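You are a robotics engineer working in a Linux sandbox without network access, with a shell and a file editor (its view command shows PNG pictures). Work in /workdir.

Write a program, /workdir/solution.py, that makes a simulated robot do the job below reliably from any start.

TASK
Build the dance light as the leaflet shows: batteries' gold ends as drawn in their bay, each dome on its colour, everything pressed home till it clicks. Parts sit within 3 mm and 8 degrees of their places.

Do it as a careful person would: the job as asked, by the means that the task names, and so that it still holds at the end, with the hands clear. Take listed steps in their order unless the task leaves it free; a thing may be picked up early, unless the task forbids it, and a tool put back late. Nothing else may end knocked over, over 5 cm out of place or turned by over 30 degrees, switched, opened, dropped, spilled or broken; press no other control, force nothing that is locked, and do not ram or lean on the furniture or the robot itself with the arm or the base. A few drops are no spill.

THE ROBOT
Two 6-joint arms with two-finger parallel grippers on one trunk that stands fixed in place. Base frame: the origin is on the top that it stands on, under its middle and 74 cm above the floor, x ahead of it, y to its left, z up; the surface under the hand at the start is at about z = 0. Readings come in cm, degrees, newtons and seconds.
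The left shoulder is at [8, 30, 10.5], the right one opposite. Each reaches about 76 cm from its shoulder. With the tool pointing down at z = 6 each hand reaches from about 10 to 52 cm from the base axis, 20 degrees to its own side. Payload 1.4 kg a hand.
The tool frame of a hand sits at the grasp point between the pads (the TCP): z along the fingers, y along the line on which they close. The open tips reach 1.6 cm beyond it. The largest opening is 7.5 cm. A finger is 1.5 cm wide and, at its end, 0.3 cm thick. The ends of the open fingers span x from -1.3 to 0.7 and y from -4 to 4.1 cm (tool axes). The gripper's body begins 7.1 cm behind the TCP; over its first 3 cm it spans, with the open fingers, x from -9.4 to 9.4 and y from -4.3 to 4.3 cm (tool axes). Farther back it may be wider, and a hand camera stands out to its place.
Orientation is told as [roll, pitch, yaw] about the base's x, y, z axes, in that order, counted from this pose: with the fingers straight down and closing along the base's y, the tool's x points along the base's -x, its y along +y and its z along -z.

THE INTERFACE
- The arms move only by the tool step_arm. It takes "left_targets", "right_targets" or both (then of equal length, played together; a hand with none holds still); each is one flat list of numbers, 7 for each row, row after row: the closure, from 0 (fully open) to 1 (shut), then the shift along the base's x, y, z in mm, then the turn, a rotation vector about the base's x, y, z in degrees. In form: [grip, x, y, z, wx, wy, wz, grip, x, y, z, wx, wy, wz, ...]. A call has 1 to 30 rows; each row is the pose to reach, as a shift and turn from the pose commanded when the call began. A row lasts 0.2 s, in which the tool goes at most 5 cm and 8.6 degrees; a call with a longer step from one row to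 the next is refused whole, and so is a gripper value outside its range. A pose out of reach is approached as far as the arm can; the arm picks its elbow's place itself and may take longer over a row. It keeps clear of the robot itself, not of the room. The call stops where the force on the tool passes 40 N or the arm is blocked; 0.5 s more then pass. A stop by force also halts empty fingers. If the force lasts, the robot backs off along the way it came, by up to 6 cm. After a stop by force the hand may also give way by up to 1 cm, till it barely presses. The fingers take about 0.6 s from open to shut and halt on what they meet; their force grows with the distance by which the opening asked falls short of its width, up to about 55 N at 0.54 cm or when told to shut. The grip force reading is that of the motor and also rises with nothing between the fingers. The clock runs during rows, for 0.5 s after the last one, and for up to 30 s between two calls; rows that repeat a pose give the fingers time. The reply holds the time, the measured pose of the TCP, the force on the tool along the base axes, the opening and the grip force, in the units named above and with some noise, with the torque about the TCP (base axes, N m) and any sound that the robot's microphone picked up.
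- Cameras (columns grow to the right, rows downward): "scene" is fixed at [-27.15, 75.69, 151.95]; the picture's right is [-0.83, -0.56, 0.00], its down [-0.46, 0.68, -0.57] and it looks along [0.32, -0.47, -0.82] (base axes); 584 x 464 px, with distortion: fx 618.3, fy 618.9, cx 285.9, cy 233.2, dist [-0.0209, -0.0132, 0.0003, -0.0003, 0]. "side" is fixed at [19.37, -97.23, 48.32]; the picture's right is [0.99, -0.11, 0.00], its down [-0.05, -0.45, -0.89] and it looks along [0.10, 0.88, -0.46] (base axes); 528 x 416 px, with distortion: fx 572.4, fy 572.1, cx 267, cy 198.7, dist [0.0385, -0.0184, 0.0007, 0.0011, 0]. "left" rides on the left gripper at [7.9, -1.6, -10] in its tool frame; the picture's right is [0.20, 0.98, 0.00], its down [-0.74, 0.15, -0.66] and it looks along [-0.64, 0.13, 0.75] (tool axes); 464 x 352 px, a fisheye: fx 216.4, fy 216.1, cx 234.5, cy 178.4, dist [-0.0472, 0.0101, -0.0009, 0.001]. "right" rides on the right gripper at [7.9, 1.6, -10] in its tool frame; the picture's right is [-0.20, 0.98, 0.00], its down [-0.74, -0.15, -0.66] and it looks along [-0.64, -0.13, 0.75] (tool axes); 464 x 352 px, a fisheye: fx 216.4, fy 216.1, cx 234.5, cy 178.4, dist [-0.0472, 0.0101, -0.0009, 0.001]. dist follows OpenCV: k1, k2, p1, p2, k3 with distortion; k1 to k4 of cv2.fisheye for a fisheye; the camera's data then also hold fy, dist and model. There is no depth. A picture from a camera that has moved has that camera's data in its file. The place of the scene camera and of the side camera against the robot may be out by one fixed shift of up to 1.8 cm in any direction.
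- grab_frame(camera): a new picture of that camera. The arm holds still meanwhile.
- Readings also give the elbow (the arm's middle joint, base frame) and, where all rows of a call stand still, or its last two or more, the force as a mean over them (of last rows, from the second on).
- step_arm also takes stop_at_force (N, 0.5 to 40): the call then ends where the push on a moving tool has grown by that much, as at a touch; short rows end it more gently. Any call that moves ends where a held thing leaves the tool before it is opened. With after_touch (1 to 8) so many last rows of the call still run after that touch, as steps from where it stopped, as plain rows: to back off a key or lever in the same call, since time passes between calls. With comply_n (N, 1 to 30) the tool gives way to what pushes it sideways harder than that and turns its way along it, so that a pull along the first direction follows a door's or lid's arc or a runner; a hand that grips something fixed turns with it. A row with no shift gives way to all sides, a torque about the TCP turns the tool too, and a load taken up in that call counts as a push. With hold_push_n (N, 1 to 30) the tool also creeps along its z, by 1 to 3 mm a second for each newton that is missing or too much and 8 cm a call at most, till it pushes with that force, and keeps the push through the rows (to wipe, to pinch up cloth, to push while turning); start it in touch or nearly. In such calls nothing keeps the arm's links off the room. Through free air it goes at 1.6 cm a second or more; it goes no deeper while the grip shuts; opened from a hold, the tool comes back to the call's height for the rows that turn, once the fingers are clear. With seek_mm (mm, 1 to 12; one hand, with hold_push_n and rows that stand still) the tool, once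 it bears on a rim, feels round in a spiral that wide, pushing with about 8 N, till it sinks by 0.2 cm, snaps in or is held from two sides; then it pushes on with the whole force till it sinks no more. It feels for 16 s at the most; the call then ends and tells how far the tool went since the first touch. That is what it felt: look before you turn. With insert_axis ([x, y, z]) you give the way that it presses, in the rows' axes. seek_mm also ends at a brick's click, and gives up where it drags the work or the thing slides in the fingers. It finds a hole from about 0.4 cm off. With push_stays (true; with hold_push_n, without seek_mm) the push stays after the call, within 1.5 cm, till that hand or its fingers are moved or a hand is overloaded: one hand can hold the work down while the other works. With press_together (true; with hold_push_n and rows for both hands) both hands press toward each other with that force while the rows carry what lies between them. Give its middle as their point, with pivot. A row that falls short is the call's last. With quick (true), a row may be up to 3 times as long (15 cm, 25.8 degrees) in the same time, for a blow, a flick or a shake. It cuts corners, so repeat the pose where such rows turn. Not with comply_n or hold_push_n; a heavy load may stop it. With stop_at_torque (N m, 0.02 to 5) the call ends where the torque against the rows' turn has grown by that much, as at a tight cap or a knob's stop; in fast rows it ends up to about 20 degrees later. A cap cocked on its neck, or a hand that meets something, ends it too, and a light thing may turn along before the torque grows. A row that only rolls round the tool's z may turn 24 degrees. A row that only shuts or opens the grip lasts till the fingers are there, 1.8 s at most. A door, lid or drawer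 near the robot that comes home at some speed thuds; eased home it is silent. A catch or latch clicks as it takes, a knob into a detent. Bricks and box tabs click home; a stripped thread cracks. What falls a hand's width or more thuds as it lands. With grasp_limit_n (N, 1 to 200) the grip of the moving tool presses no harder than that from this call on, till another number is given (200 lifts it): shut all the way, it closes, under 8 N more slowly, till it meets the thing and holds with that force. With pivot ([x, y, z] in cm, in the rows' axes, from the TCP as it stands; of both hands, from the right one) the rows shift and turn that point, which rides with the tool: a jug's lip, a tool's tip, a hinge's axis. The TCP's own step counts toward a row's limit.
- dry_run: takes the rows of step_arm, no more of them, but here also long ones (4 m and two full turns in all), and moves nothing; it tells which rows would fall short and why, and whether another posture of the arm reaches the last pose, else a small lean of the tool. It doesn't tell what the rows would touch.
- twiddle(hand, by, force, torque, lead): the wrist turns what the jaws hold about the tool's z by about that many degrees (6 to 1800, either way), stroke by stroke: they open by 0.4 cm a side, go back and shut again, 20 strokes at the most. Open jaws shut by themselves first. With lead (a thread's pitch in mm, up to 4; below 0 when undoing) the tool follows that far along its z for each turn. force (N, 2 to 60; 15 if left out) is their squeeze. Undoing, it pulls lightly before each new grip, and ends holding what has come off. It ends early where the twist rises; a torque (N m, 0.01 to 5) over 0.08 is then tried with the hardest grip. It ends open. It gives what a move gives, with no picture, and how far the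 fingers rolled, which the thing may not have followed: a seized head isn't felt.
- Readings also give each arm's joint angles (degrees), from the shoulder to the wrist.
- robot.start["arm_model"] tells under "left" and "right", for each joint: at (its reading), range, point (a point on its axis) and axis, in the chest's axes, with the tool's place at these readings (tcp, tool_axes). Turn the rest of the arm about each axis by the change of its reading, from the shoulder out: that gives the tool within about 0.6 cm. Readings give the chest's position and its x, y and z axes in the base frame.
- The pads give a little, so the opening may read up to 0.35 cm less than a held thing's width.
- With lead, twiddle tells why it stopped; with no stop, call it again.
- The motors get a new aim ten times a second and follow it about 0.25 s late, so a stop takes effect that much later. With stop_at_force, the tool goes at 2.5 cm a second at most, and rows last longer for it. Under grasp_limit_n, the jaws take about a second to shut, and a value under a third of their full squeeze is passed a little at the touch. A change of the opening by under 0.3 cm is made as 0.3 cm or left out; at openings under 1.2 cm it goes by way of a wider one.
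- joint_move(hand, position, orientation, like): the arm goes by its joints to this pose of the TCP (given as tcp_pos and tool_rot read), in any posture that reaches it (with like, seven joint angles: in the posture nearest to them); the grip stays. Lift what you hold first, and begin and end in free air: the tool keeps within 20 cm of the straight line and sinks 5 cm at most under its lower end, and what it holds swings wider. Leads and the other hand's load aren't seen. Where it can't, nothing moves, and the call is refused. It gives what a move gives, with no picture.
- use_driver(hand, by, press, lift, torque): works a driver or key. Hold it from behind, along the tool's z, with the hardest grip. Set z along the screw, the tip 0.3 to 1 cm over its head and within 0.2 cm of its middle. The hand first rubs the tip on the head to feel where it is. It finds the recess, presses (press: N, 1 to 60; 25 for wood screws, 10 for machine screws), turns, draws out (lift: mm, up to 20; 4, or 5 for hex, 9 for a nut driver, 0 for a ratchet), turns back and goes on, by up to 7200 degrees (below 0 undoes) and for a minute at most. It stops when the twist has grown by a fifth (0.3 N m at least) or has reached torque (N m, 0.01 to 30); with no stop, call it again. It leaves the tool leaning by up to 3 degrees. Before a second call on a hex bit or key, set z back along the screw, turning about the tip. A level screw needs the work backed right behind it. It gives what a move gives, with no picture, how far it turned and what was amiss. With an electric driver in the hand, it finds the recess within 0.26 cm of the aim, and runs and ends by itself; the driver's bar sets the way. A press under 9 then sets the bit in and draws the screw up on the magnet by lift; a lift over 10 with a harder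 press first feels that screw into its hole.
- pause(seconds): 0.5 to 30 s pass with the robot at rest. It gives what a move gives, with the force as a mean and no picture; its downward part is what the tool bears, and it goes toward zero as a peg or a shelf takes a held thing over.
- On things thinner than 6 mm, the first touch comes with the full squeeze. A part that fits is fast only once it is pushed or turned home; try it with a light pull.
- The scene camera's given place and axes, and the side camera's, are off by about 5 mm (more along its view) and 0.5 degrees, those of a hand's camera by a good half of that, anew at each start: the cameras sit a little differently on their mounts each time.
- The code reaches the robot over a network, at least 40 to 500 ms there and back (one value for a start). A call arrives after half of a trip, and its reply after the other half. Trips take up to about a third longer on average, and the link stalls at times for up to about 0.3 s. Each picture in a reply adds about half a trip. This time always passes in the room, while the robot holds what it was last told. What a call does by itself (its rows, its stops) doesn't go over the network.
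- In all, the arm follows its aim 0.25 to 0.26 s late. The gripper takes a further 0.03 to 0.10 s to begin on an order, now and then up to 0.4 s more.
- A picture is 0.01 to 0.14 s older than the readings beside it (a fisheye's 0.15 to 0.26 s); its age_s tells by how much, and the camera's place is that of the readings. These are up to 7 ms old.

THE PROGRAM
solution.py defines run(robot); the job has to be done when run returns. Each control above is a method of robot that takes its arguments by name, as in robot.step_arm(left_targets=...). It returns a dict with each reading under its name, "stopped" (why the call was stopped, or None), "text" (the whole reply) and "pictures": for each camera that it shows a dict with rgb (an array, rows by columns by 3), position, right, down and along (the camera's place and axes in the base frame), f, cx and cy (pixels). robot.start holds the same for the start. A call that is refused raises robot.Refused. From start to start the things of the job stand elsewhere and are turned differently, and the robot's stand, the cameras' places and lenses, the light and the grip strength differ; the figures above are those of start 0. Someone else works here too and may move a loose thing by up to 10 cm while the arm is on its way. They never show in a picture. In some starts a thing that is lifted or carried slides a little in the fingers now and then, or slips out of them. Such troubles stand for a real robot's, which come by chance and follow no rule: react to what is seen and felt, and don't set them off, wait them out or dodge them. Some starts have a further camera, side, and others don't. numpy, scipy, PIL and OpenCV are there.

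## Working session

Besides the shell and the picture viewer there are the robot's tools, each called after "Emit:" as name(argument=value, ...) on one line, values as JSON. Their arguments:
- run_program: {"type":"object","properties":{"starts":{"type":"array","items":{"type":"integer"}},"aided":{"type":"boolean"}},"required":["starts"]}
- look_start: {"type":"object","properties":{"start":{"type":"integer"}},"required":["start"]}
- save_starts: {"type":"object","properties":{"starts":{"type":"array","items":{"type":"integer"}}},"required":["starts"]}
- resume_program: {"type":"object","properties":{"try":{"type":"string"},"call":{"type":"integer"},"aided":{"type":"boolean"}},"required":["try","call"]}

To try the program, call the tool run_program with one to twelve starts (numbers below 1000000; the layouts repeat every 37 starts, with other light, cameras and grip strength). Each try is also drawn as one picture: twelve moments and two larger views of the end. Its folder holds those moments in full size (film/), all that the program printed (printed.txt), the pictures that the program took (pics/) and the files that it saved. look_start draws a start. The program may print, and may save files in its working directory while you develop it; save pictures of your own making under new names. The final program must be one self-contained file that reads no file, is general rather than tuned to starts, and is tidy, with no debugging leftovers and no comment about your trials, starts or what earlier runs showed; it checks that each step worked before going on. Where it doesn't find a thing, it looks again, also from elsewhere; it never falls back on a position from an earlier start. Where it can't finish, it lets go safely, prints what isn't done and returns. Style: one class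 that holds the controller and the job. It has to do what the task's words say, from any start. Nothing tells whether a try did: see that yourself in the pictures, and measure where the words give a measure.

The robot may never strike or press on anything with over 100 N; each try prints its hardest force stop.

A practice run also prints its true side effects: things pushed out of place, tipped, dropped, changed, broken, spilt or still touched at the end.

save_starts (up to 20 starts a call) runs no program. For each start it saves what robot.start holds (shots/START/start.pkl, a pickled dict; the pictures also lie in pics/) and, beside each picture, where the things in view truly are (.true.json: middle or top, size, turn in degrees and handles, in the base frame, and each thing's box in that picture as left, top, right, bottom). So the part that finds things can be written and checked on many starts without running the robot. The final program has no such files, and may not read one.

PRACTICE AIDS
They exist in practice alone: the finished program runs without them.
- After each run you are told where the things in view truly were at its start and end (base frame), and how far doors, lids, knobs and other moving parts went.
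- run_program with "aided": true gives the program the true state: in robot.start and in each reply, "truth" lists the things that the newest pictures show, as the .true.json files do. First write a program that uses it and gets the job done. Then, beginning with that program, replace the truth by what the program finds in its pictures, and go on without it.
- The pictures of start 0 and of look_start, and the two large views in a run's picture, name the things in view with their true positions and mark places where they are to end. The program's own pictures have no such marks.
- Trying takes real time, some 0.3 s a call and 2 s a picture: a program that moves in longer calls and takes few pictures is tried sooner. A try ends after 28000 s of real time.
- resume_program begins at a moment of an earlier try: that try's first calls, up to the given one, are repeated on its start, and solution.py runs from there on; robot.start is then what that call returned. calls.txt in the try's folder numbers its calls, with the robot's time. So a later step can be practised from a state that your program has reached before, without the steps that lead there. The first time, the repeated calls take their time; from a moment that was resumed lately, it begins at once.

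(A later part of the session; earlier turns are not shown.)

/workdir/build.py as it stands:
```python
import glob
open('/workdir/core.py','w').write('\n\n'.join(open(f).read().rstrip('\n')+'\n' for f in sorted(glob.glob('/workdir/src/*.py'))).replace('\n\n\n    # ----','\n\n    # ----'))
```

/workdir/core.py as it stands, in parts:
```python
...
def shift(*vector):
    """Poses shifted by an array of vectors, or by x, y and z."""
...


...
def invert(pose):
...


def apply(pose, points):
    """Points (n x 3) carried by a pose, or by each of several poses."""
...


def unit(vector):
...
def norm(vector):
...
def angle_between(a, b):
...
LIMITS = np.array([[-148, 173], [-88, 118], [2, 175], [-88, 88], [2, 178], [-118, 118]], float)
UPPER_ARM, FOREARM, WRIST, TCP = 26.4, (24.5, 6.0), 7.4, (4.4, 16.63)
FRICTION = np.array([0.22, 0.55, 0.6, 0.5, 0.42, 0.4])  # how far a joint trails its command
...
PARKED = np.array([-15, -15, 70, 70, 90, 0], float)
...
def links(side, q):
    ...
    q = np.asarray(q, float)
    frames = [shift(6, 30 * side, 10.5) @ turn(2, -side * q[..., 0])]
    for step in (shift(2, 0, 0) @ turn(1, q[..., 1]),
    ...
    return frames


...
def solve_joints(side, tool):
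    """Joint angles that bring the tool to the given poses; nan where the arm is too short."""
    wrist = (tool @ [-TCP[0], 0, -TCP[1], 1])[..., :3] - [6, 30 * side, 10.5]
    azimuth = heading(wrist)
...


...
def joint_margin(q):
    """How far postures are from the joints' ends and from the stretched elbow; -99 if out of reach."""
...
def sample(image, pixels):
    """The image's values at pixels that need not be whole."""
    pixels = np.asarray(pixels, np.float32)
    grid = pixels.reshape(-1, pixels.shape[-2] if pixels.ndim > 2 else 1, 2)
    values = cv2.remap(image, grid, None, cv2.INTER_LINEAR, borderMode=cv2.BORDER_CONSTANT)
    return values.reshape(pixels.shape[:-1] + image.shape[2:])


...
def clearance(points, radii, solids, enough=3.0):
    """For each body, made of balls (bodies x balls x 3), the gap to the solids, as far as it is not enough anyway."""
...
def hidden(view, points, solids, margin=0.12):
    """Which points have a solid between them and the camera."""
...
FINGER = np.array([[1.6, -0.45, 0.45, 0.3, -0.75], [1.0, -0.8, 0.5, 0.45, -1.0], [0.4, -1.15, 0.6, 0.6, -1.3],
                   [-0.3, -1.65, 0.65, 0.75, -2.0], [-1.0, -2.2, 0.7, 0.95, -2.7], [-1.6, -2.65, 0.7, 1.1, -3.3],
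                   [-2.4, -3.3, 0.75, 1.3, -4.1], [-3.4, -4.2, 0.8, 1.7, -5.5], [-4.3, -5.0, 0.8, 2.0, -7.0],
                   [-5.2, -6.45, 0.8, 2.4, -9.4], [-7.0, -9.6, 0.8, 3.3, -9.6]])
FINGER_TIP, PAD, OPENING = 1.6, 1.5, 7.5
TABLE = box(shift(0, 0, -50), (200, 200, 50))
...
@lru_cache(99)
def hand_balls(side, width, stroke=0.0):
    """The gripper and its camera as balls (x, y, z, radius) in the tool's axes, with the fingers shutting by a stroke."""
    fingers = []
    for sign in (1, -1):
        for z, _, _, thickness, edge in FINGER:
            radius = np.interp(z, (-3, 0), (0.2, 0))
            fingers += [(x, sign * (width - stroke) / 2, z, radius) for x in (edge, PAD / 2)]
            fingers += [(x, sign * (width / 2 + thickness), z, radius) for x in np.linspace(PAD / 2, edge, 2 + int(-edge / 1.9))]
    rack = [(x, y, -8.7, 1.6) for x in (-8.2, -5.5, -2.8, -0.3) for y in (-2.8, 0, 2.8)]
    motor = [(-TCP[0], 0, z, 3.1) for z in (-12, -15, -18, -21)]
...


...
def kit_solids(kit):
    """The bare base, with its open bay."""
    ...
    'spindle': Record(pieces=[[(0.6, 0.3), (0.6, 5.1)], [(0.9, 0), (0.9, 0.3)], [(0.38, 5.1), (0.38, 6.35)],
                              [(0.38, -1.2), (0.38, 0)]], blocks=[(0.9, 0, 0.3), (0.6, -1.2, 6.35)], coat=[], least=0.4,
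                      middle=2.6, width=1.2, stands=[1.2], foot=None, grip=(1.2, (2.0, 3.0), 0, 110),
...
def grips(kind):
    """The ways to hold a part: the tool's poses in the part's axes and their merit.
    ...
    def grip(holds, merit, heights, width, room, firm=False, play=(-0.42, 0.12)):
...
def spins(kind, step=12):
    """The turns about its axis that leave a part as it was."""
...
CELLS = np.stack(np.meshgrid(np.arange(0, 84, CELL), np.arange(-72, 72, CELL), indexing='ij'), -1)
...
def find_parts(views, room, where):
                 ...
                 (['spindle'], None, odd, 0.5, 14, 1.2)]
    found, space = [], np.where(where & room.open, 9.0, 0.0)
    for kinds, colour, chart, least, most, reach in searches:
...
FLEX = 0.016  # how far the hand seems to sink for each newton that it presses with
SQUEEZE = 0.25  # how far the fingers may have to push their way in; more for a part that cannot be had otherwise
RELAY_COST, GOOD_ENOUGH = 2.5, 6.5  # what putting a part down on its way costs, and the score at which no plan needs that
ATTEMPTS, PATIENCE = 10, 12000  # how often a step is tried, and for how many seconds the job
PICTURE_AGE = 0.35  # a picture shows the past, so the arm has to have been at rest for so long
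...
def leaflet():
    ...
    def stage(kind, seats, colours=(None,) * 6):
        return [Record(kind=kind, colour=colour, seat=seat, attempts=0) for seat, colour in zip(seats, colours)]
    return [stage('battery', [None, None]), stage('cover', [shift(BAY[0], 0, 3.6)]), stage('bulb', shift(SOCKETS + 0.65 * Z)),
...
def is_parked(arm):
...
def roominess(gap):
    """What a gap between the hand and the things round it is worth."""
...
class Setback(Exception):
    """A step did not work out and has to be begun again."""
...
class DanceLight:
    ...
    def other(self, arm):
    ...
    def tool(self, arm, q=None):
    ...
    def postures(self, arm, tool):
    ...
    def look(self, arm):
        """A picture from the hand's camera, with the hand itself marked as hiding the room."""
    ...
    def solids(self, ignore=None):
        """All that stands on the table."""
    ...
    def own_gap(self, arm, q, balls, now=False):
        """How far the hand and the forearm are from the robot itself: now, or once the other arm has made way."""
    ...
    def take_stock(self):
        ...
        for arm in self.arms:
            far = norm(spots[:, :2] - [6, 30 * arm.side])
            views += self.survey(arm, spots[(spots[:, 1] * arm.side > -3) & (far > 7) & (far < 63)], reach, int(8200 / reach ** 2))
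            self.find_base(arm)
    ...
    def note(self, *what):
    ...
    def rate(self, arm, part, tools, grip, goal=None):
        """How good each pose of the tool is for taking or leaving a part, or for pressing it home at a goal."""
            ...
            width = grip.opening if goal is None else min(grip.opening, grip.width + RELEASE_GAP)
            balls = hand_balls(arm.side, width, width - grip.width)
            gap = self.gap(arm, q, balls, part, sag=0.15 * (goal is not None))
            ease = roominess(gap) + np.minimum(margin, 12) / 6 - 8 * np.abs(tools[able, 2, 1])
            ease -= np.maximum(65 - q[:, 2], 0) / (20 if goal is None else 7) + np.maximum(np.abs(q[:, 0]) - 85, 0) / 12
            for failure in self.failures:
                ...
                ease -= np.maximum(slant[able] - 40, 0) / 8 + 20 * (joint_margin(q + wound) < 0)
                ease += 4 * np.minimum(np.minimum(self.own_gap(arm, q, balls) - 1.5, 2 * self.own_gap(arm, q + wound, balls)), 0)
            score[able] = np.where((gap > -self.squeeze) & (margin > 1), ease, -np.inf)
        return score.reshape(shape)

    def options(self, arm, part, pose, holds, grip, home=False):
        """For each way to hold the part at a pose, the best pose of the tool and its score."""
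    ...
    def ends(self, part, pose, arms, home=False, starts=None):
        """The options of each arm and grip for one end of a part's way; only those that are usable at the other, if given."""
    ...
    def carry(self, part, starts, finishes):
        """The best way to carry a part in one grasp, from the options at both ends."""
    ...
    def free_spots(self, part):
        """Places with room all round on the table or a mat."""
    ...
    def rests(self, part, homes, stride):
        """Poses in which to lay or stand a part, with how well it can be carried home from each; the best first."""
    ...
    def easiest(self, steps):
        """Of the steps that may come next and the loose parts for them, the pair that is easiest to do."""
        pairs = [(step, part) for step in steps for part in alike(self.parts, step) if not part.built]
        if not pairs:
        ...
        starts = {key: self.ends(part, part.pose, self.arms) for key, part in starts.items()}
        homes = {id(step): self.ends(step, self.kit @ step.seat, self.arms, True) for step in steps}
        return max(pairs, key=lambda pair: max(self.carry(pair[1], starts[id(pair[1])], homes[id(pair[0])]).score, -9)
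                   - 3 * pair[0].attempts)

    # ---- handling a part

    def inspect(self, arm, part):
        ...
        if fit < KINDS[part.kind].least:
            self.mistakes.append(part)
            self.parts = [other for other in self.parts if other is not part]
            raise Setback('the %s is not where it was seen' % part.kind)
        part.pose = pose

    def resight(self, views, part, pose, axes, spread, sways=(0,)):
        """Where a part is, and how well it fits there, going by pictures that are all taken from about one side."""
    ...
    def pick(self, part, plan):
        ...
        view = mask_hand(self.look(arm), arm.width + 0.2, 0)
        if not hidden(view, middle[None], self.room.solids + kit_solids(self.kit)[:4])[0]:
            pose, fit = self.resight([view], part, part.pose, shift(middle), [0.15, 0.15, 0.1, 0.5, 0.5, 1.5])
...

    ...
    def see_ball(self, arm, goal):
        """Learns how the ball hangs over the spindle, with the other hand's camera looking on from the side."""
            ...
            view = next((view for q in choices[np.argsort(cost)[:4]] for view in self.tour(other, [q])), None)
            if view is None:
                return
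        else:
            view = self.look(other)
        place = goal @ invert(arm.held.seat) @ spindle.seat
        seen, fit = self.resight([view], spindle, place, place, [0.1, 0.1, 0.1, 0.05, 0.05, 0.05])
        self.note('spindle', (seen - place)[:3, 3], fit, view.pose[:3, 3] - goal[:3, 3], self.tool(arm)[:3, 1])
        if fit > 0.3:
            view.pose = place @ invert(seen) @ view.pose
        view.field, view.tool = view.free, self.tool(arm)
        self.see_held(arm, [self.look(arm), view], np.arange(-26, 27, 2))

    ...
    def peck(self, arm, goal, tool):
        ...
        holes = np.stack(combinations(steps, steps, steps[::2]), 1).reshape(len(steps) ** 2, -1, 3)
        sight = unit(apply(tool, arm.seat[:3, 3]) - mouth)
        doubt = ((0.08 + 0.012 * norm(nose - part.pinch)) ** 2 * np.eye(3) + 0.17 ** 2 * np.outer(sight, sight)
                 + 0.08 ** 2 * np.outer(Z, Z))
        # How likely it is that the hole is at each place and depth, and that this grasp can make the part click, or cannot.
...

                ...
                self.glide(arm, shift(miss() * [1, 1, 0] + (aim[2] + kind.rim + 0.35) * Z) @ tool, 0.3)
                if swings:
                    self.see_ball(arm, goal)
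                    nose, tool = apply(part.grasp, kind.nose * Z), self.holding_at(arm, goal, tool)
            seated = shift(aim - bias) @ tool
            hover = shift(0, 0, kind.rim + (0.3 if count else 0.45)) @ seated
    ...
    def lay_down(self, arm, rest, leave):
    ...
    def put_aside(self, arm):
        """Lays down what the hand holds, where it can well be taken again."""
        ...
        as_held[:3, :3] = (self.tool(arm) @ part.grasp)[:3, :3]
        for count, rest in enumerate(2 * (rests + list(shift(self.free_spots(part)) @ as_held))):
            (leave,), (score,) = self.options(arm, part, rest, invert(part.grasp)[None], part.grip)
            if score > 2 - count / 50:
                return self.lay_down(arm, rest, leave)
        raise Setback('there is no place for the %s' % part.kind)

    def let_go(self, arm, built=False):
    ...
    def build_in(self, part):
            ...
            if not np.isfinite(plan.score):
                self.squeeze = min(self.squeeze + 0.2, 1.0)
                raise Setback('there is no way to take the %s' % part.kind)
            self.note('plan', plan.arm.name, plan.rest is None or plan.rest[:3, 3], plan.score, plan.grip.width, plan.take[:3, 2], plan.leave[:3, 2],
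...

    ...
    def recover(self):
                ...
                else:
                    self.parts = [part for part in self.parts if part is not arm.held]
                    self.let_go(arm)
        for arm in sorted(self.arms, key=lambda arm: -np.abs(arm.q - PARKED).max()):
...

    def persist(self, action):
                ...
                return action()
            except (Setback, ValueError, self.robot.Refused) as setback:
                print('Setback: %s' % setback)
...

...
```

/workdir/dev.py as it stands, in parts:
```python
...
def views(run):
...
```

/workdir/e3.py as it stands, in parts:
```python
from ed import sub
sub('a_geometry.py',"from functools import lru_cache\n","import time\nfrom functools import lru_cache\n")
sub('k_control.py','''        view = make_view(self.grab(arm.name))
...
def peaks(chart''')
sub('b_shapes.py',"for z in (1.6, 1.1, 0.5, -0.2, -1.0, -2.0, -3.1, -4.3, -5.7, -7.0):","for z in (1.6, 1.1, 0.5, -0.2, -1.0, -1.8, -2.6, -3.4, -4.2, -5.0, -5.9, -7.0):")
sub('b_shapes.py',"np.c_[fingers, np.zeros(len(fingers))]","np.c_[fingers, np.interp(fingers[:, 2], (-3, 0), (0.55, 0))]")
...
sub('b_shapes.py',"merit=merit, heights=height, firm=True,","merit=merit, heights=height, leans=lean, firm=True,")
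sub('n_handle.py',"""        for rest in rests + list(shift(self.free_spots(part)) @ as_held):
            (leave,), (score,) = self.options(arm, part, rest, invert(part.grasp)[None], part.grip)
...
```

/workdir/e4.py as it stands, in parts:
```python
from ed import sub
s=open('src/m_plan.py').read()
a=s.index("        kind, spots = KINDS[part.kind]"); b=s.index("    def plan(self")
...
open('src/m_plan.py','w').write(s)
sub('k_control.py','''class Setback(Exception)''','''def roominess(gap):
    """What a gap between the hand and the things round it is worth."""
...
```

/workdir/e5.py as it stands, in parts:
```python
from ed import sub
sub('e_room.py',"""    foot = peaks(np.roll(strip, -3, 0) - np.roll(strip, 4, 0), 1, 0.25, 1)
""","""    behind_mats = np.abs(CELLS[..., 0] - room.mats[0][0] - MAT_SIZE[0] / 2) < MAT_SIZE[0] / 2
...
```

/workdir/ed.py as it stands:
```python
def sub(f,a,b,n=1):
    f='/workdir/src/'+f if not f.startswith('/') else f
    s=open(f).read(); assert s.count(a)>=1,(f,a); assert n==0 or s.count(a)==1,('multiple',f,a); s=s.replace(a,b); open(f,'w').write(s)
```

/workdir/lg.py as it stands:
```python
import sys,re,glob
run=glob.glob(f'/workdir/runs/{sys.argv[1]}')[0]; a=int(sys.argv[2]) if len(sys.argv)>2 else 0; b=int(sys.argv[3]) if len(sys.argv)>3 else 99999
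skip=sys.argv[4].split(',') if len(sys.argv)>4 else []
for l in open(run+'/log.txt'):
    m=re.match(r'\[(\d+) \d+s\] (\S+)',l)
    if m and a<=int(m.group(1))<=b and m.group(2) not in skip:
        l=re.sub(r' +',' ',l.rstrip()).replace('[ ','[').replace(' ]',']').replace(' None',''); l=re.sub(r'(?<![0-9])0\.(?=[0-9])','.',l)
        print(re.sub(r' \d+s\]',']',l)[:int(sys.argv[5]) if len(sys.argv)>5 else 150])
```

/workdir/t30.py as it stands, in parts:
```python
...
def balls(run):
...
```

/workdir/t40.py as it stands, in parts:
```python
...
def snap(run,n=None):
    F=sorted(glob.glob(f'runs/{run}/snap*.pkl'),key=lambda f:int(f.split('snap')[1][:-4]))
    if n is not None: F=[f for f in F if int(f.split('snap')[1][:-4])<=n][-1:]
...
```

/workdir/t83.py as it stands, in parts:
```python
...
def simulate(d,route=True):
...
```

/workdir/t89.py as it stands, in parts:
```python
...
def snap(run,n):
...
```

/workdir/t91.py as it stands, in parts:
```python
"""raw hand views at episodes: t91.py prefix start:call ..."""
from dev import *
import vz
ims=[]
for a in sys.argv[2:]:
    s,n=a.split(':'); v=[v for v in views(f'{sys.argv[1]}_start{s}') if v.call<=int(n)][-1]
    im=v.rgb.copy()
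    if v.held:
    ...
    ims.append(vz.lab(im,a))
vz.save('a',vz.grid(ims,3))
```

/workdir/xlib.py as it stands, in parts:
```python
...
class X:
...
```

```bash
cd /workdir && export OMP_NUM_THREADS=1 OPENBLAS_NUM_THREADS=1
cat > p1.py <<'E'
from ed import sub
sub('a_geometry.py','''    pixels = np.asarray(pixels, np.float32)
    grid =''','''    pixels = np.asarray(pixels, np.float32)
    if not pixels.size:
        return np.zeros(pixels.shape[:-1] + image.shape[2:], image.dtype)
    grid =''')
sub('b_shapes.py','''def hand_balls(side, width, stroke=0.0):
    """The gripper and its camera as balls (x, y, z, radius) in the tool's axes, with the fingers shutting by a stroke."""
    fingers = []
    for sign in (1, -1):
        for z, _, _, thickness, edge in FINGER:
            radius = np.interp(z, (-3, 0), (0.2, 0))
            fingers += [(x, sign * (width - stroke) / 2, z, radius) for x in (edge, PAD / 2)]
            fingers += [(x, sign * (width / 2 + thickness), z, radius) for x in np.linspace(PAD / 2, edge, 2 + int(-edge / 1.9))]
''','''def hand_balls(side, width, stroke=0.0, spacing=9.0):
    """The gripper and its camera as balls (x, y, z, radius) in the tool's axes.

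    The fingers shut by a stroke. On their sloping edges the balls are at most a spacing apart.
    """
    inner, finger = (width - stroke) / 2, []
    rows = [np.linspace(a, b, 1 + int(norm((b - a)[[0, 4]]) / spacing), endpoint=False) for a, b in zip(FINGER, FINGER[1:])]
    for z, _, _, thickness, edge in np.vstack(rows + [FINGER[-1]]):
        finger += [(edge, y, z) for y in np.linspace(inner, width / 2 + thickness, 2 + int((stroke / 2 + thickness) / spacing))]
    for z, _, _, thickness, edge in FINGER:
        finger += [(x, width / 2 + thickness, z) for x in np.linspace(PAD / 2, edge, 1 + int(-edge / 1.9), endpoint=False)]
        finger.append((PAD / 2, inner, z))
    fingers = [(x, sign * y, z, np.interp(z, (-3, 0), (0.2, 0))) for sign in (1, -1) for x, y, z in finger]
''')
sub('b_shapes.py',"blocks=[(0.9, 0, 0.3), (0.6, -1.2, 6.35)]","blocks=[(0.95, -1.2, 6.35)]")
sub('m_plan.py','''            balls = hand_balls(arm.side, width, width - grip.width)
            gap = self.gap(arm, q, balls, part, sag=0.15 * (goal is not None))
            ease = roominess(gap) + np.minimum(margin, 12) / 6 - 8 * np.abs(tools[able, 2, 1])
''','''            balls = hand_balls(arm.side, width, width - grip.width, 0.9).copy()
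            if goal is not None:  # the part will not sit in the fingers quite as planned
                balls[:, 3] += 0.03 * np.clip(norm(balls[:, :3]) - 2, 0, 12)
            gap = self.gap(arm, q, balls, part, sag=0.15 * (goal is not None))
            ease = roominess(gap) + np.minimum(margin, 12) / 6 - 8 * np.abs(tools[able, 2, 1])
            ease += 3 * np.minimum(self.own_gap(arm, q, hand_balls(arm.side, width)) - 1.5, 0)
''')
sub('m_plan.py','''                ease += 4 * np.minimum(np.minimum(self.own_gap(arm, q, balls) - 1.5, 2 * self.own_gap(arm, q + wound, balls)), 0)
''','''                ease += 8 * np.minimum(self.own_gap(arm, q + wound, hand_balls(arm.side, width)), 0)
''')
sub('m_plan.py','''        """Of the steps that may come next and the loose parts for them, the pair that is easiest to do."""
        pairs =''','''        """Of the steps that may come next and the loose parts for them, a pair that is easy now but may not stay so."""
        def worth(pair):
            step, part = pair
            now, last = (max(self.carry(part, starts[id(part)], options[id(step)]).score, -9) for options in (homes, crowded))
            return now + 0.8 * (now - last) - 3 * step.attempts
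        pairs =''')
sub('m_plan.py','''        homes = {id(step): self.ends(step, self.kit @ step.seat, self.arms, True) for step in steps}
        return max(pairs, key=lambda pair: max(self.carry(pair[1], starts[id(pair[1])], homes[id(pair[0])]).score, -9)
                   - 3 * pair[0].attempts)
''','''        homes = {id(step): self.ends(step, self.kit @ step.seat, self.arms, True) for step in steps}
        self.parts, parts = self.parts + steps, self.parts
        crowded = {id(step): self.ends(step, self.kit @ step.seat, self.arms, True) for step in steps}
        self.parts = parts
        return max(pairs, key=worth)
''')
sub('k_control.py',"Record(kind=kind, colour=colour, seat=seat, attempts=0)","Record(kind=kind, colour=colour, seat=seat, built=True, attempts=0)")
sub('k_control.py',"ATTEMPTS, PATIENCE = 10, 12000","ATTEMPTS, PATIENCE = 14, 12000")
sub('n_handle.py',"if not hidden(view, middle[None], self.room.solids + kit_solids(self.kit)[:4])[0]:",
 "if not hidden(view, middle[None], self.solids(part), 0.3)[0] or part.built:")
sub('n_handle.py','''            if view is None:
                return
        else:
            view = self.look(other)
        place = goal @ invert(arm.held.seat) @ spindle.seat
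        seen, fit = self.resight([view], spindle, place, place, [0.1, 0.1, 0.1, 0.05, 0.05, 0.05])
        self.note('spindle', (seen - place)[:3, 3], fit, view.pose[:3, 3] - goal[:3, 3], self.tool(arm)[:3, 1])
        if fit > 0.3:
            view.pose = place @ invert(seen) @ view.pose
        view.field, view.tool = view.free, self.tool(arm)
''','''            if view is None:
                return
            place = goal @ invert(arm.held.seat) @ spindle.seat
            seen, fit = self.resight([view], spindle, place, place, [0.1, 0.1, 0.1, 0.05, 0.05, 0.05])
            self.note('spindle', (seen - place)[:3, 3], fit, view.pose[:3, 3] - goal[:3, 3], self.tool(arm)[:3, 1])
            other.correction = place @ invert(seen) if fit > 0.3 else np.eye(4)
        else:
            view = self.look(other)
        view.pose, view.field, view.tool = other.correction @ view.pose, view.free, self.tool(arm)
''')
sub('n_handle.py','''        sight = unit(apply(tool, arm.seat[:3, 3]) - mouth)
        doubt = ((0.08 + 0.012 * norm(nose - part.pinch)) ** 2 * np.eye(3) + 0.17 ** 2 * np.outer(sight, sight)
''','''        watcher, grasp = arm if is_parked(self.other(arm)) else self.other(arm), part.grasp
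        sight = unit(apply(self.tool(watcher), watcher.seat[:3, 3]) - mouth)
        doubt = (min(0.08 + 0.012 * norm(nose - part.pinch), 0.13) ** 2 * np.eye(3) + 0.17 ** 2 * np.outer(sight, sight)
''')
sub('n_handle.py','''                if swings:
                    self.see_ball(arm, goal)
''','''                if swings:
                    part.grasp = grasp
                    self.see_ball(arm, goal)
''')
sub('n_handle.py','''        for count, rest in enumerate(2 * (rests + list(shift(self.free_spots(part)) @ as_held))):
            (leave,), (score,) = self.options(arm, part, rest, invert(part.grasp)[None], part.grip)
            if score > 2 - count / 50:
                return self.lay_down(arm, rest, leave)
        raise Setback('there is no place for the %s' % part.kind)
''','''        rests = np.array(rests[:400] + list(shift(self.free_spots(part)) @ as_held)).reshape(-1, 1, 4, 4)
        tools = rests @ spins(part.kind) @ invert(part.grasp)
        scores = np.minimum(self.rate(arm, part, tools, part.grip), 4) - np.minimum(np.arange(len(rests)) / 50, 8)[:, None]
        if not np.isfinite(scores).any():
            self.squeeze = min(self.squeeze + 0.2, MOST_SQUEEZE)
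            raise Setback('there is no place for the %s' % part.kind)
        rest, spin = np.unravel_index(scores.argmax(), scores.shape)
        self.failures.append(tools[rest, spin])
        self.lay_down(arm, rests[rest, 0], tools[rest, spin])
''')
sub('k_control.py',"SQUEEZE = 0.25  # how far the fingers may have to push their way in; more for a part that cannot be had otherwise",
 "SQUEEZE, MOST_SQUEEZE = 0.25, 1.0  # how far the fingers may have to push their way in, as a rule and at need")
sub('n_handle.py','''                self.squeeze = min(self.squeeze + 0.2, 1.0)
''','''                if self.squeeze == MOST_SQUEEZE:
                    self.doubt(part)
                self.squeeze = min(self.squeeze + 0.2, MOST_SQUEEZE)
''')
sub('n_handle.py','''            self.mistakes.append(part)
            self.parts = [other for other in self.parts if other is not part]
            raise Setback('the %s is not where it was seen' % part.kind)
        part.pose = pose
''','''            self.doubt(part)
            raise Setback('the %s is not where it was seen' % part.kind)
        part.pose = pose

    def doubt(self, part):
        """Forgets a part, so that it is looked for anew."""
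        self.mistakes.append(part)
        self.parts = [other for other in self.parts if other is not part]
''')
sub('p_job.py','''                    self.parts = [part for part in self.parts if part is not arm.held]
''','''                    self.parts = [part for part in self.parts if part is not arm.held]
''')
sub('p_job.py',"except (Setback, ValueError, self.robot.Refused) as setback:","except Exception as setback:  # also a refused call, or a picture that makes no sense")
sub('e_room.py',"    found, space = [], np.where(where & room.open, 9.0, 0.0)",
 "    found, space = [], 9.0 * (where & room.open & (norm(np.abs(CELLS) - SHOULDER[:2]) < REACH))")
sub('a_geometry.py',"UPPER_ARM, FOREARM,","SHOULDER, REACH = np.array([6, 30, 10.5]), 63  # the left one; the right one lies opposite\nUPPER_ARM, FOREARM,")
sub('a_geometry.py',"frames = [shift(6, 30 * side, 10.5) @","frames = [shift(SHOULDER * [1, side, 1]) @")
sub('a_geometry.py',"[..., :3] - [6, 30 * side, 10.5]","[..., :3] - SHOULDER * [1, side, 1]")
sub('k_control.py',"far = norm(spots[:, :2] - [6, 30 * arm.side])","far = norm((spots - SHOULDER * [1, arm.side, 1])[:, :2])")
sub('k_control.py',"(far < 63)","(far < REACH)")
E
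python3 p1.py && python3 build.py && cat > t95.py <<'E'
"""offline planner from first snapshots: t95.py GLOB..."""
from t83 import *
from t89 import snap
import os
for run in sorted(sum([glob.glob('runs/'+g) for g in sys.argv[1:]],[])):
    n=min(int(f.split('snap')[1][:-4]) for f in glob.glob(run+'/snap*.pkl')); d=snap(os.path.basename(run),n); d.note=lambda *a:None
    for st in d.stages:
        for s in st: s.built=True
    for a in d.arms: a.q=PARKED.copy(); a.held=None; a.width=7.5
    t=time.process_time()
    try: o=simulate(d,False)
    except Setback as e: o=[str(e)]
    print(run.split('start')[1],'%.0fs'%(time.process_time()-t),' '.join(o),flush=True)
E
python3 -c "
from core import *
print(len(hand_balls(1,1.4)),len(hand_balls(1,2.1,.7,.9)))"; (python3 t95.py '036_start[34]*' '036_start5[34]' > o1.txt 2>&1 &  python3 t95.py '036_start5[5-9]' '036_start60' > o2.txt 2>&1; wait); cat o1.txt o2.txt
```

```text
145 247
Still running in the background as job /tmp/bash_jobs.1000/25f3b3e942d0 (pid 13394).
```

```bash
cd /workdir && cat o1.txt o2.txt
```

```text
39 88s ba:10 ba:7>:10 co:12 bu:1 bu:3 bu:2 bu:-0>:2 bu:-1>:2 bu:-1r>:2 do:9 do:10>:12 do:7>:10 do:7>:10 do:7>:10 do:7>:10 kn:8 sp:13 ba:5>:8
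42 1s no battery is to be found
44 98s ba:8 ba:7>:10 co:12 bu:-1>:1 bu:-1>:2 bu:-0>:2 bu:-2>:1 bu:-1>:1 bu:-2r>:1 do:9 do:7>:10 do:7>:9 do:7>:12 do:7>:10 do:5>:12 kn:8 sp:13 ba:5>:8
45 106s ba:10 ba:9 co:7 bu:1 bu:3 bu:4 bu:2 bu:-2r>:1 bu:-2>:1 do:6>:12 do:6>:9 do:7>:10 do:7>:10 do:7>:10 do:-3>:9>:12 kn:11 sp:14 ba:12
53 94s ba:7>:10 ba:7>:10 co:12 bu:4 bu:4 bu:1 bu:-1>:1 bu:-1>:1 bu:-2>:0 do:5>:12 do:4>:7 do:7>:10 do:7>:10 do:6>:8 do:-99 kn:10 sp:13 ba:11
54 110s ba:7 ba:6>:9 co:7>:9 bu:2 bu:4 bu:2 bu:-1>:2 bu:-0>:2 bu:-1>:2 do:9>:12 do:10 do:7>:10 do:6>:9 do:7>:10 do:7>:10 kn:8 sp:13 ba:11
55 95s ba:7>:10 ba:7>:10 co:11 bu:2 bu:2 bu:4 bu:3 bu:-2>:1 bu:-0>:2 do:10>:12 do:8>:12 do:7>:9 do:7>:10 do:7>:10 do:7>:10 kn:7>:9 sp:11 ba:4r>:8
56 97s ba:7>:10 ba:4>:10 co:12 bu:2 bu:5 bu:4 bu:-1>:1 bu:-0>:2 bu:-2>:1 do:10 do:8 do:8 do:7 do:7>:10 do:3>:10>:12 kn:10 sp:-99 ba:11
57 89s ba:10 ba:9 co:11 bu:4 bu:1>:3 bu:-1r>:2 bu:-1>:1 bu:-1>:2 bu:0>:3 do:10 do:9 do:7 do:7>:11 do:7>:10 do:7>:10 kn:4>:6 sp:13 ba:12
58 116s ba:10 ba:9 co:-99 bu:1 bu:-1>:2 bu:-3>:-0 bu:-2>:1 bu:-1>:2 bu:-1>:2 do:7 do:10 do:8>:12 do:6>:10 do:7>:12 do:7>:10 kn:4>:6 sp:14 ba:9>:12
59 114s ba:10 ba:9 co:11 bu:4 bu:11 bu:4 bu:-1r>:2 bu:-1>:1 bu:-1>:1 do:10 do:8 do:9>:12 do:4>:12 do:6>:12 do:7>:10 kn:10 sp:14 ba:12
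60 134s ba:8 ba:7>:10 co:7 bu:0 bu:-1 bu:-1 bu:0>:3 bu:-1r>:2 bu:-1>:1 do:10 do:10 do:9 do:3>:12 do:2>:10>:12 do:6>:12 kn:10 sp:14 ba:5>:7
```

```bash
cd /workdir && export OMP_NUM_THREADS=1 OPENBLAS_NUM_THREADS=1; python3 - <<'E'
from ed import sub
sub('n_handle.py',"if not hidden(view, middle[None], self.solids(part), 0.3)[0] or part.built:","if not hidden(view, middle[None] + 0.5 * Z, self.solids(part), 0.3)[0]:")
E
python3 build.py; for s in 42 53 56 58; do grep stock runs/036_start$s/log.txt | cut -c1-420; done; grep "=====" runs/036_start58/log.txt | head -n 4; python3 lg.py 036_start58 100 215 kit,peck,press,snap,held | tail -n 12
```

```text
[81 140s] stock bulb:0.46@36,15 red:0.41@53,-40 bulb:0.37@30,17 bulb:0.37@40,18 yellow:0.37@31,-42 orange:0.36@15,-38 knob:0.36@39,14 cover:0.36@27,26 purple:0.34@17,-28 green:0.31@23,-35 bulb:0.25@43,10 blue:0.23@37,-45 battery:0.16@25,13 spindle:0.04@37,-33 ball:-0.02@41,-26 bulb:-0.03@44,-29 bulb:-0.05@38,-38
[132 285s] stock cover:0.52@27,26 bulb:0.46@30,17 bulb:0.42@36,15 knob:0.41@38,-38 red:0.41@53,-40 yellow:0.4@31,-42 bulb:0.39@43,10 purple:0.32@17,-28 bulb:0.32@46,32 green:0.31@23,-35 orange:0.3@15,-38 blue:0.3@37,-46 bulb:0.3@40,18 spindle:0.23@37,-34 battery:0.21@25,13 battery:0.08@25,34 bulb:-0.03@26,-1 ball:-0.05@40,-25
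[422 825s] stock knob:0.43@38,-38 bulb:0.43@43,10 yellow:0.42@31,-42 red:0.41@53,-40 purple:0.36@17,-28 orange:0.35@14,-38 bulb:0.34@40,18 blue:0.29@37,-46 ball:0.24@40,-24 green:0.22@25,-29 bulb:0.16@46,32 bulb:0.13@39,14 spindle:0.08@37,-33
[1161 2106s] stock ball:0.19@48,2
[76 135s] stock bulb:0.46@49,26 bulb:0.43@39,27 knob:0.41@35,-31 bulb:0.39@31,26 red:0.38@31,-41 yellow:0.38@45,-42 cover:0.38@28,35 bulb:0.35@43,39 orange:0.34@19,-26 bulb:0.33@40,17 purple:0.31@12,-15 blue:0.28@43,-30 green:0.26@24,-20 battery:0.16@26,22 ball:0.11@44,-14 bulb:0.09@51,35 battery:0.08@26,28 spindle:0.01@38,-25
[80 146s] stock bulb:0.51@47,26 bulb:0.51@35,15 yellow:0.42@32,-40 red:0.41@28,-19 bulb:0.41@35,33 bulb:0.41@25,21 purple:0.39@22,-28 orange:0.38@18,-14 cover:0.35@22,36 blue:0.34@30,-28 knob:0.33@46,-18 ball:0.32@40,-31 bulb:0.28@25,28 green:0.26@14,-22 battery:0.11@19,28 bulb:0.07@45,33 battery:-0.1@15,23 spindle:-0.13@17,23
[997 1921s] stock ball:0.2@42,-31 spindle:0.2@35,-22
[84 141s] stock bulb:0.54@45,11 knob:0.45@37,-35 bulb:0.45@27,17 red:0.43@37,-29 yellow:0.42@31,-34 orange:0.36@21,-19 blue:0.35@35,-21 bulb:0.35@29,27 bulb:0.33@40,34 green:0.31@22,-33 purple:0.31@14,-25 bulb:0.3@42,37 spindle:0.22@32,-29 cover:0.2@21,36 bulb:0.2@31,12 ball:0.19@58,-37 battery:0.18@19,18 battery:0.13@19,23
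[679 1227s] stock orange:0.4@21,-19 red:0.4@36,-31 yellow:0.37@31,-34 purple:0.33@14,-25 knob:0.31@37,-35 spindle:0.28@33,-29 ball:0.12@59,-37
[86 174s] ===== battery None [-8.15 -2.53  2.1 ] [18.78 23.45  2.09]
[117 225s] ===== battery None [-8.15  2.53  2.1 ] [18.72 17.94  1.97]
[146 270s] ===== cover None [-8.15  0.    3.6 ] [21.19 35.59  0.88]
[204 358s] ===== bulb None [0.2  4.5  4.65] [45.64 11.84  0.66]
[158] shut 1.11 [-.08 .02 1.1]
[171] inspect 2 [-.17 .07 .21] [-0. -0. 1.] .51 .51
[173] inspect 3 [-.19 .12 .29] [.01 0. 1.] .56 .56
[175] inspect 4 [-.22 .1 .21] [-0. 0. 1.] .58 .58
[175] plan left True 11.89 1.2 [0. -0. -1.] [0. 0. -1.] [58.04 30.09 80.02 65.3 87.8 -24.34]
[178] hover [.12 .09 -.16] .54 -.0
[184] shut 1.11 [.21 -.15 1.08]
[193] hook 0 [-.07 -.13 .32 -.06 .26 -.47] [1. -2.1 6.9]
[199] hook 1 [.08 .01 .06 .5 -.77 -.07] [-.6 1.6 3.5]
[204] ===== bulb [.2 4.5 4.65] [45.64 11.84 .66]
[212] inspect 2 [.15 .19 0.] [-.82 -.57 -0.] .98 .6
[212] plan right True 1.52 1.4 [.47 .33 -.82] [-.55 .61 -.57] [23.39 20.16 122.6 60.34 37.86 61.86]
```

```bash
cd /workdir && export OMP_NUM_THREADS=1 OPENBLAS_NUM_THREADS=1; python3 lg.py 036_start58 146 158 kit; cat > t84.py <<'E'
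from t89 import *
for run,n,kind,col in(('036_start58',146,'cover',None),):
    d=snap(run,n); part=[p for p in d.parts if p.kind==kind][0]; print(part.pose)
    for a in d.arms:
        a.q=PARKED.copy()
    for a in d.arms:
        g=grips(kind)[0]; tools=(part.pose@spins(kind)@g.holds[:,None]).reshape(-1,4,4); q=d.postures(a,tools); m=joint_margin(q); k=m>2
        if k.any():
            b=hand_balls(a.side,g.opening,g.opening-g.width,.9); print(a.name,k.sum(),d.gap(a,q[k],b,part).max(),d.own_gap(a,q[k],b).max(),d.rate(a,part,tools,g).max())
            P=apply(tools[k],b[:,:3]); print([(round(clearance(P,b[:,3],[s]).max(),2),s.pose[:3,3],s.half) for s in d.solids(part) if clearance(P,b[:,3],[s]).max()<.5])
E
python3 t84.py;  grep "=====.*dome\|Setb" runs/036_start53/log.txt
```

```text
[146] ===== cover [-8.15 0. 3.6] [21.19 35.59 .88]
[151] inspect 2 [.12 -.16 -.08] [-.01 0. 1.] .79 .79
[151] plan left [38. 6. 0.] 4.45 1.2 [.01 -0. -1.] [0. 0. -1.] [40.42 38.64 74.42 62.56 87.98 -32.72]
[155] hover [.13 .11 .17] .8 -.0
[158] shut 1.11 [-.08 .02 1.1]
[[-0.24 -0.97  0.   21.19]
 [ 0.97 -0.24 -0.   35.59]
 [ 0.    0.    1.    0.88]
 [ 0.    0.    0.    1.  ]]
left 27 -0.5967761165733438 3.0 -inf
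[]
[501 927s] ===== dome green [-2.4  0.   4. ] [ 22.45 -21.08   2.2 ]
[559 1029s] ===== dome red [8. 0. 4.] [ 28.98 -40.87   1.45]
[620 1140s] ===== dome orange [5.4 4.5 4. ] [ 20.64 -26.     1.5 ]
[677 1243s] ===== dome yellow [0.2 4.5 4. ] [ 43.23 -43.13   1.44]
[737 1355s] ===== dome blue [ 0.2 -4.5  4. ] [ 42.02 -30.66   2.37]
[795 1459s] ===== dome purple [ 5.4 -4.5  4. ] [ 12.22 -13.22   1.38]
```

```bash
cd /workdir && export OMP_NUM_THREADS=1 OPENBLAS_NUM_THREADS=1; cat >> t84.py <<'E'
            S=d.solids(part)+[TABLE]; G=np.array([clearance(P,b[:,3],[s]) for s in S]); print(np.c_[G.min(0),G.argmin(0),angle_between(-tools[k][:,:3,2],Z),q[k][:,5]][:27].T); print([(i,S[i].pose[:3,3],S[i].half) for i in set(G.argmin(0))])
E
python3 t84.py | tail -n 6
```

```text
[]
[[ 0.47  0.35  0.16  0.54  0.41  0.2   0.64  0.5   0.26  0.05  0.01  0.   -0.6  -0.6  -0.81 -1.53 -1.52 -1.51 -1.77 -1.75 -1.73 -1.92 -1.9  -1.87 -1.98 -1.95 -1.92]
 [ 1.    1.    1.    1.    1.    1.    1.    1.    1.    3.    3.    3.    3.    3.    3.    3.    3.    3.    3.    3.    3.    3.    3.    3.    3.    3.    3.  ]
 [40.   40.   40.   30.   30.   30.   20.   20.   20.   10.   10.   10.    0.12  0.12  0.12 10.   10.   10.   20.   20.   20.   30.   30.   30.   40.   40.   40.  ]
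 [-8.53 -8.41 -8.22 -6.6  -6.55 -6.46 -5.19 -5.16 -5.13 -4.07 -4.06 -4.05 -3.14 -3.14 -3.14 -2.33 -2.33 -2.35 -1.61 -1.62 -1.63 -0.94 -0.95 -0.97 -0.32 -0.33 -0.35]]
[(np.int64(1), array([28.75, 25.25,  0.4 ]), array([14.7, 10.5,  0.4])), (np.int64(3), array([38.75, 52.75,  4.5 ]), array([15.9, 11.4,  5.4]))]
```

```bash
cd /workdir && export OMP_NUM_THREADS=1 OPENBLAS_NUM_THREADS=1; python3 t94.py '036_start54' bulb | cut -c1-700; python3 lg.py 036_start54 305 570 peck,press 125 | head -n 40; python3 t91.py 036 54:322 54:326 54:388 54:390 54:447 54:525
```

```text
036_54  | (-5,-1,-2) snapp | (0,6,-3) snapp | (7,5,-19) snapp | (18,10,55) (-1,-7,53) (-6,2,57) (-4,2,57) (5,-17,23)pp (-11,30,56) (5,4,56) (-25,-8,56) (14,1,56) (-18,1,57) (12,-15,56) (-5,14,55) (-9,-25,55) (7,24,58) (7,1,59) (-1,5,60) (-2,-8,62) (-11,-5,63) (-15,15,59) (9,4,60) (3,-10,62) (1,35,59) (-27,-8,62) (19,14,60) (14,-24,61) 
[311] inspect 2 [-.17 .28 -.01] [-.58 -.81 .01] .88 .44
[311] plan left True 1.54 1.4 [.41 .57 -.71] [.65 .29 -.71] [80.28 27.86 101.23 65.93 131.21 -72.49]
[315] hover [-0. .09 .01] .66 .02
[318] shut 1.23 [.05 .42 1.24]
[326] held [.12 -.17 -.01] 1.25 .57 1.23
[390] held [.08 -.02 .03] .18 .5 1.25
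[447] Setback: the bulb did not click home
[462] ===== bulb [8. 0. 4.65] [21.99 25.99 1.4]
[467] inspect 2 [-.33 -.12 .07] [-0. 0. 1.] 1.0 .5
[467] plan left True 11.16 1.4 [0. -0. -1.] [0. 0. -1.] [41.6 5.67 111.8 65.12 87.81 51.78]
[471] hover [.08 -.04 .01] .8 .14
[476] shut 1.25 [.09 -.11 .94]
[483] held [-.03 -.02 -.01] .77 .65 1.25
[493] snap bulb
[497] ===== bulb [5.4 4.5 4.65] [47.69 23.91 .7]
[502] inspect 2 [.01 .02 .04] [-.59 -.81 -0.] .99 .57
[502] plan left [26.45 30.78 1.5] -1.58 1.4 [-.17 .12 -.98] [-0. 0. -1.] [13.14 -15.45 140.35 58.26 88.19 -108.67]
[507] hover [-.12 .01 .05] .59 .15
[510] shut 1.27 [.01 .48 1.26]
[525] inspect 2 [.46 .65 -.01] [-.54 -.84 0.] .25 .17
[525] Setback: the bulb is not where it was seen
[569] stock bulb:.52@36,27 knob:.44@45,-26 yellow:.39@42,-37 orange:.39@16,-25 blue:.36@35,-28 red:.36@32,-33 green:.33@21,-2
[569] ===== bulb [.2 4.5 4.65] [26.3 31.26 1.59]
```

View /workdir/v/a.png

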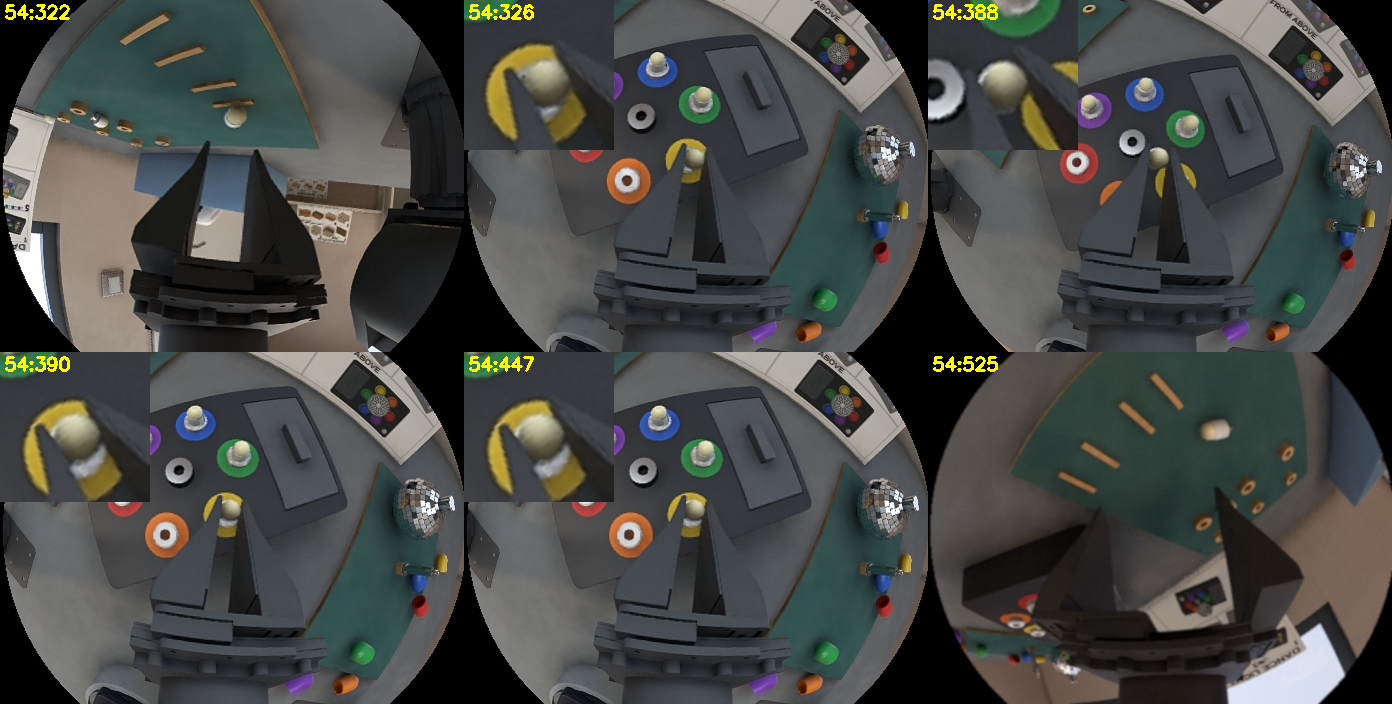

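```bash
cd /workdir && export OMP_NUM_THREADS=1 OPENBLAS_NUM_THREADS=1; cat > t84.py <<'E'
from t89 import *
import os
for run,call in(('036_start45',330),('036_start54',1220),('036_start58',190),('036_start59',400)):
    n=max(k for k in (int(f.split('snap')[1][:-4]) for f in glob.glob(f'runs/{run}/snap*.pkl')) if k<call); d=snap(run,n)
    v=[v for v in views(run) if v.call<=call and v.held][-1]; a=d.arms[v.arm=='right']; a.q=v.q; d.other(a).q=PARKED.copy(); a.width=v.width
    part=min((p for p in d.parts if p.kind==v.held['kind']),key=lambda p:norm(p.pose-v.held['pose']).sum()); vars(part).update(v.held); a.held=part
    d.lay_down=lambda arm,rest,leave: print(run,part.kind,rest[:3,3],rest[:3,2],leave[:3,2],d.rate(arm,part,leave[None],part.grip))
    t=time.time(); d.put_aside(a); print(time.time()-t)
E
python3 t84.py; python3 mk.py
```

```text
036_start45 bulb [ 26.45 -24.78   1.5 ] [-0.5   0.87  0.  ] [ 0.32 -0.55 -0.77] [-4.08]
2.417297840118408
036_start54 ball [ 42.   -42.     4.25] [0. 0. 1.] [ 0.01 -0.78 -0.62] [4.27]
1.8932569026947021
036_start58 cover [38.  4.  0.] [0. 0. 1.] [ 0.01 -0.   -1.  ] [3.42]
1.2037811279296875
036_start59 bulb [16.  42.   0.6] [ 0.   -0.01  1.  ] [ 0.32 -0.56 -0.77] [2.91]
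2.3754751682281494
```

```bash
cd /workdir && export OMP_NUM_THREADS=1 OPENBLAS_NUM_THREADS=1; python3 - <<'E'
from ed import sub
sub('n_handle.py','''        rests = np.array(rests[:400] + list(shift(self.free_spots(part)) @ as_held)).reshape(-1, 1, 4, 4)
        tools = rests @ spins(part.kind) @ invert(part.grasp)
        scores = np.minimum(self.rate(arm, part, tools, part.grip), 4) - np.minimum(np.arange(len(rests)) / 50, 8)[:, None]
''','''        makeshifts = list(shift(self.free_spots(part)) @ as_held)
        costs = np.r_[np.linspace(0, 4, len(rests)), np.full(len(makeshifts), 14)]
        rests = np.reshape(rests + makeshifts, (-1, 1, 4, 4))
        tools = rests @ spins(part.kind) @ invert(part.grasp)
        scores = np.minimum(self.rate(arm, part, tools, part.grip), 4) - costs[:, None]
''')
E
python3 build.py; python3 t84.py; python3 mk.py "d.limit=5000"; rm -rf src_037; cp -r src src_037; du -sh runs; df -h . | tail -n 1
```

```text
036_start45 bulb [ 26.45 -24.78   1.5 ] [-0.5   0.87  0.  ] [ 0.32 -0.55 -0.77] [-4.08]
2.9766600131988525
036_start54 ball [ 42.   -42.     4.25] [0. 0. 1.] [ 0.01 -0.78 -0.62] [4.27]
2.338735818862915
036_start58 cover [38.  4.  0.] [0. 0. 1.] [ 0.01 -0.   -1.  ] [3.42]
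1.5032093524932861
036_start59 bulb [16.  42.   0.6] [ 0.   -0.01  1.  ] [ 0.32 -0.56 -0.77] [2.91]
2.8938450813293457
9.8G	runs
/dev/vda        252G   12G   70G  15% /
```

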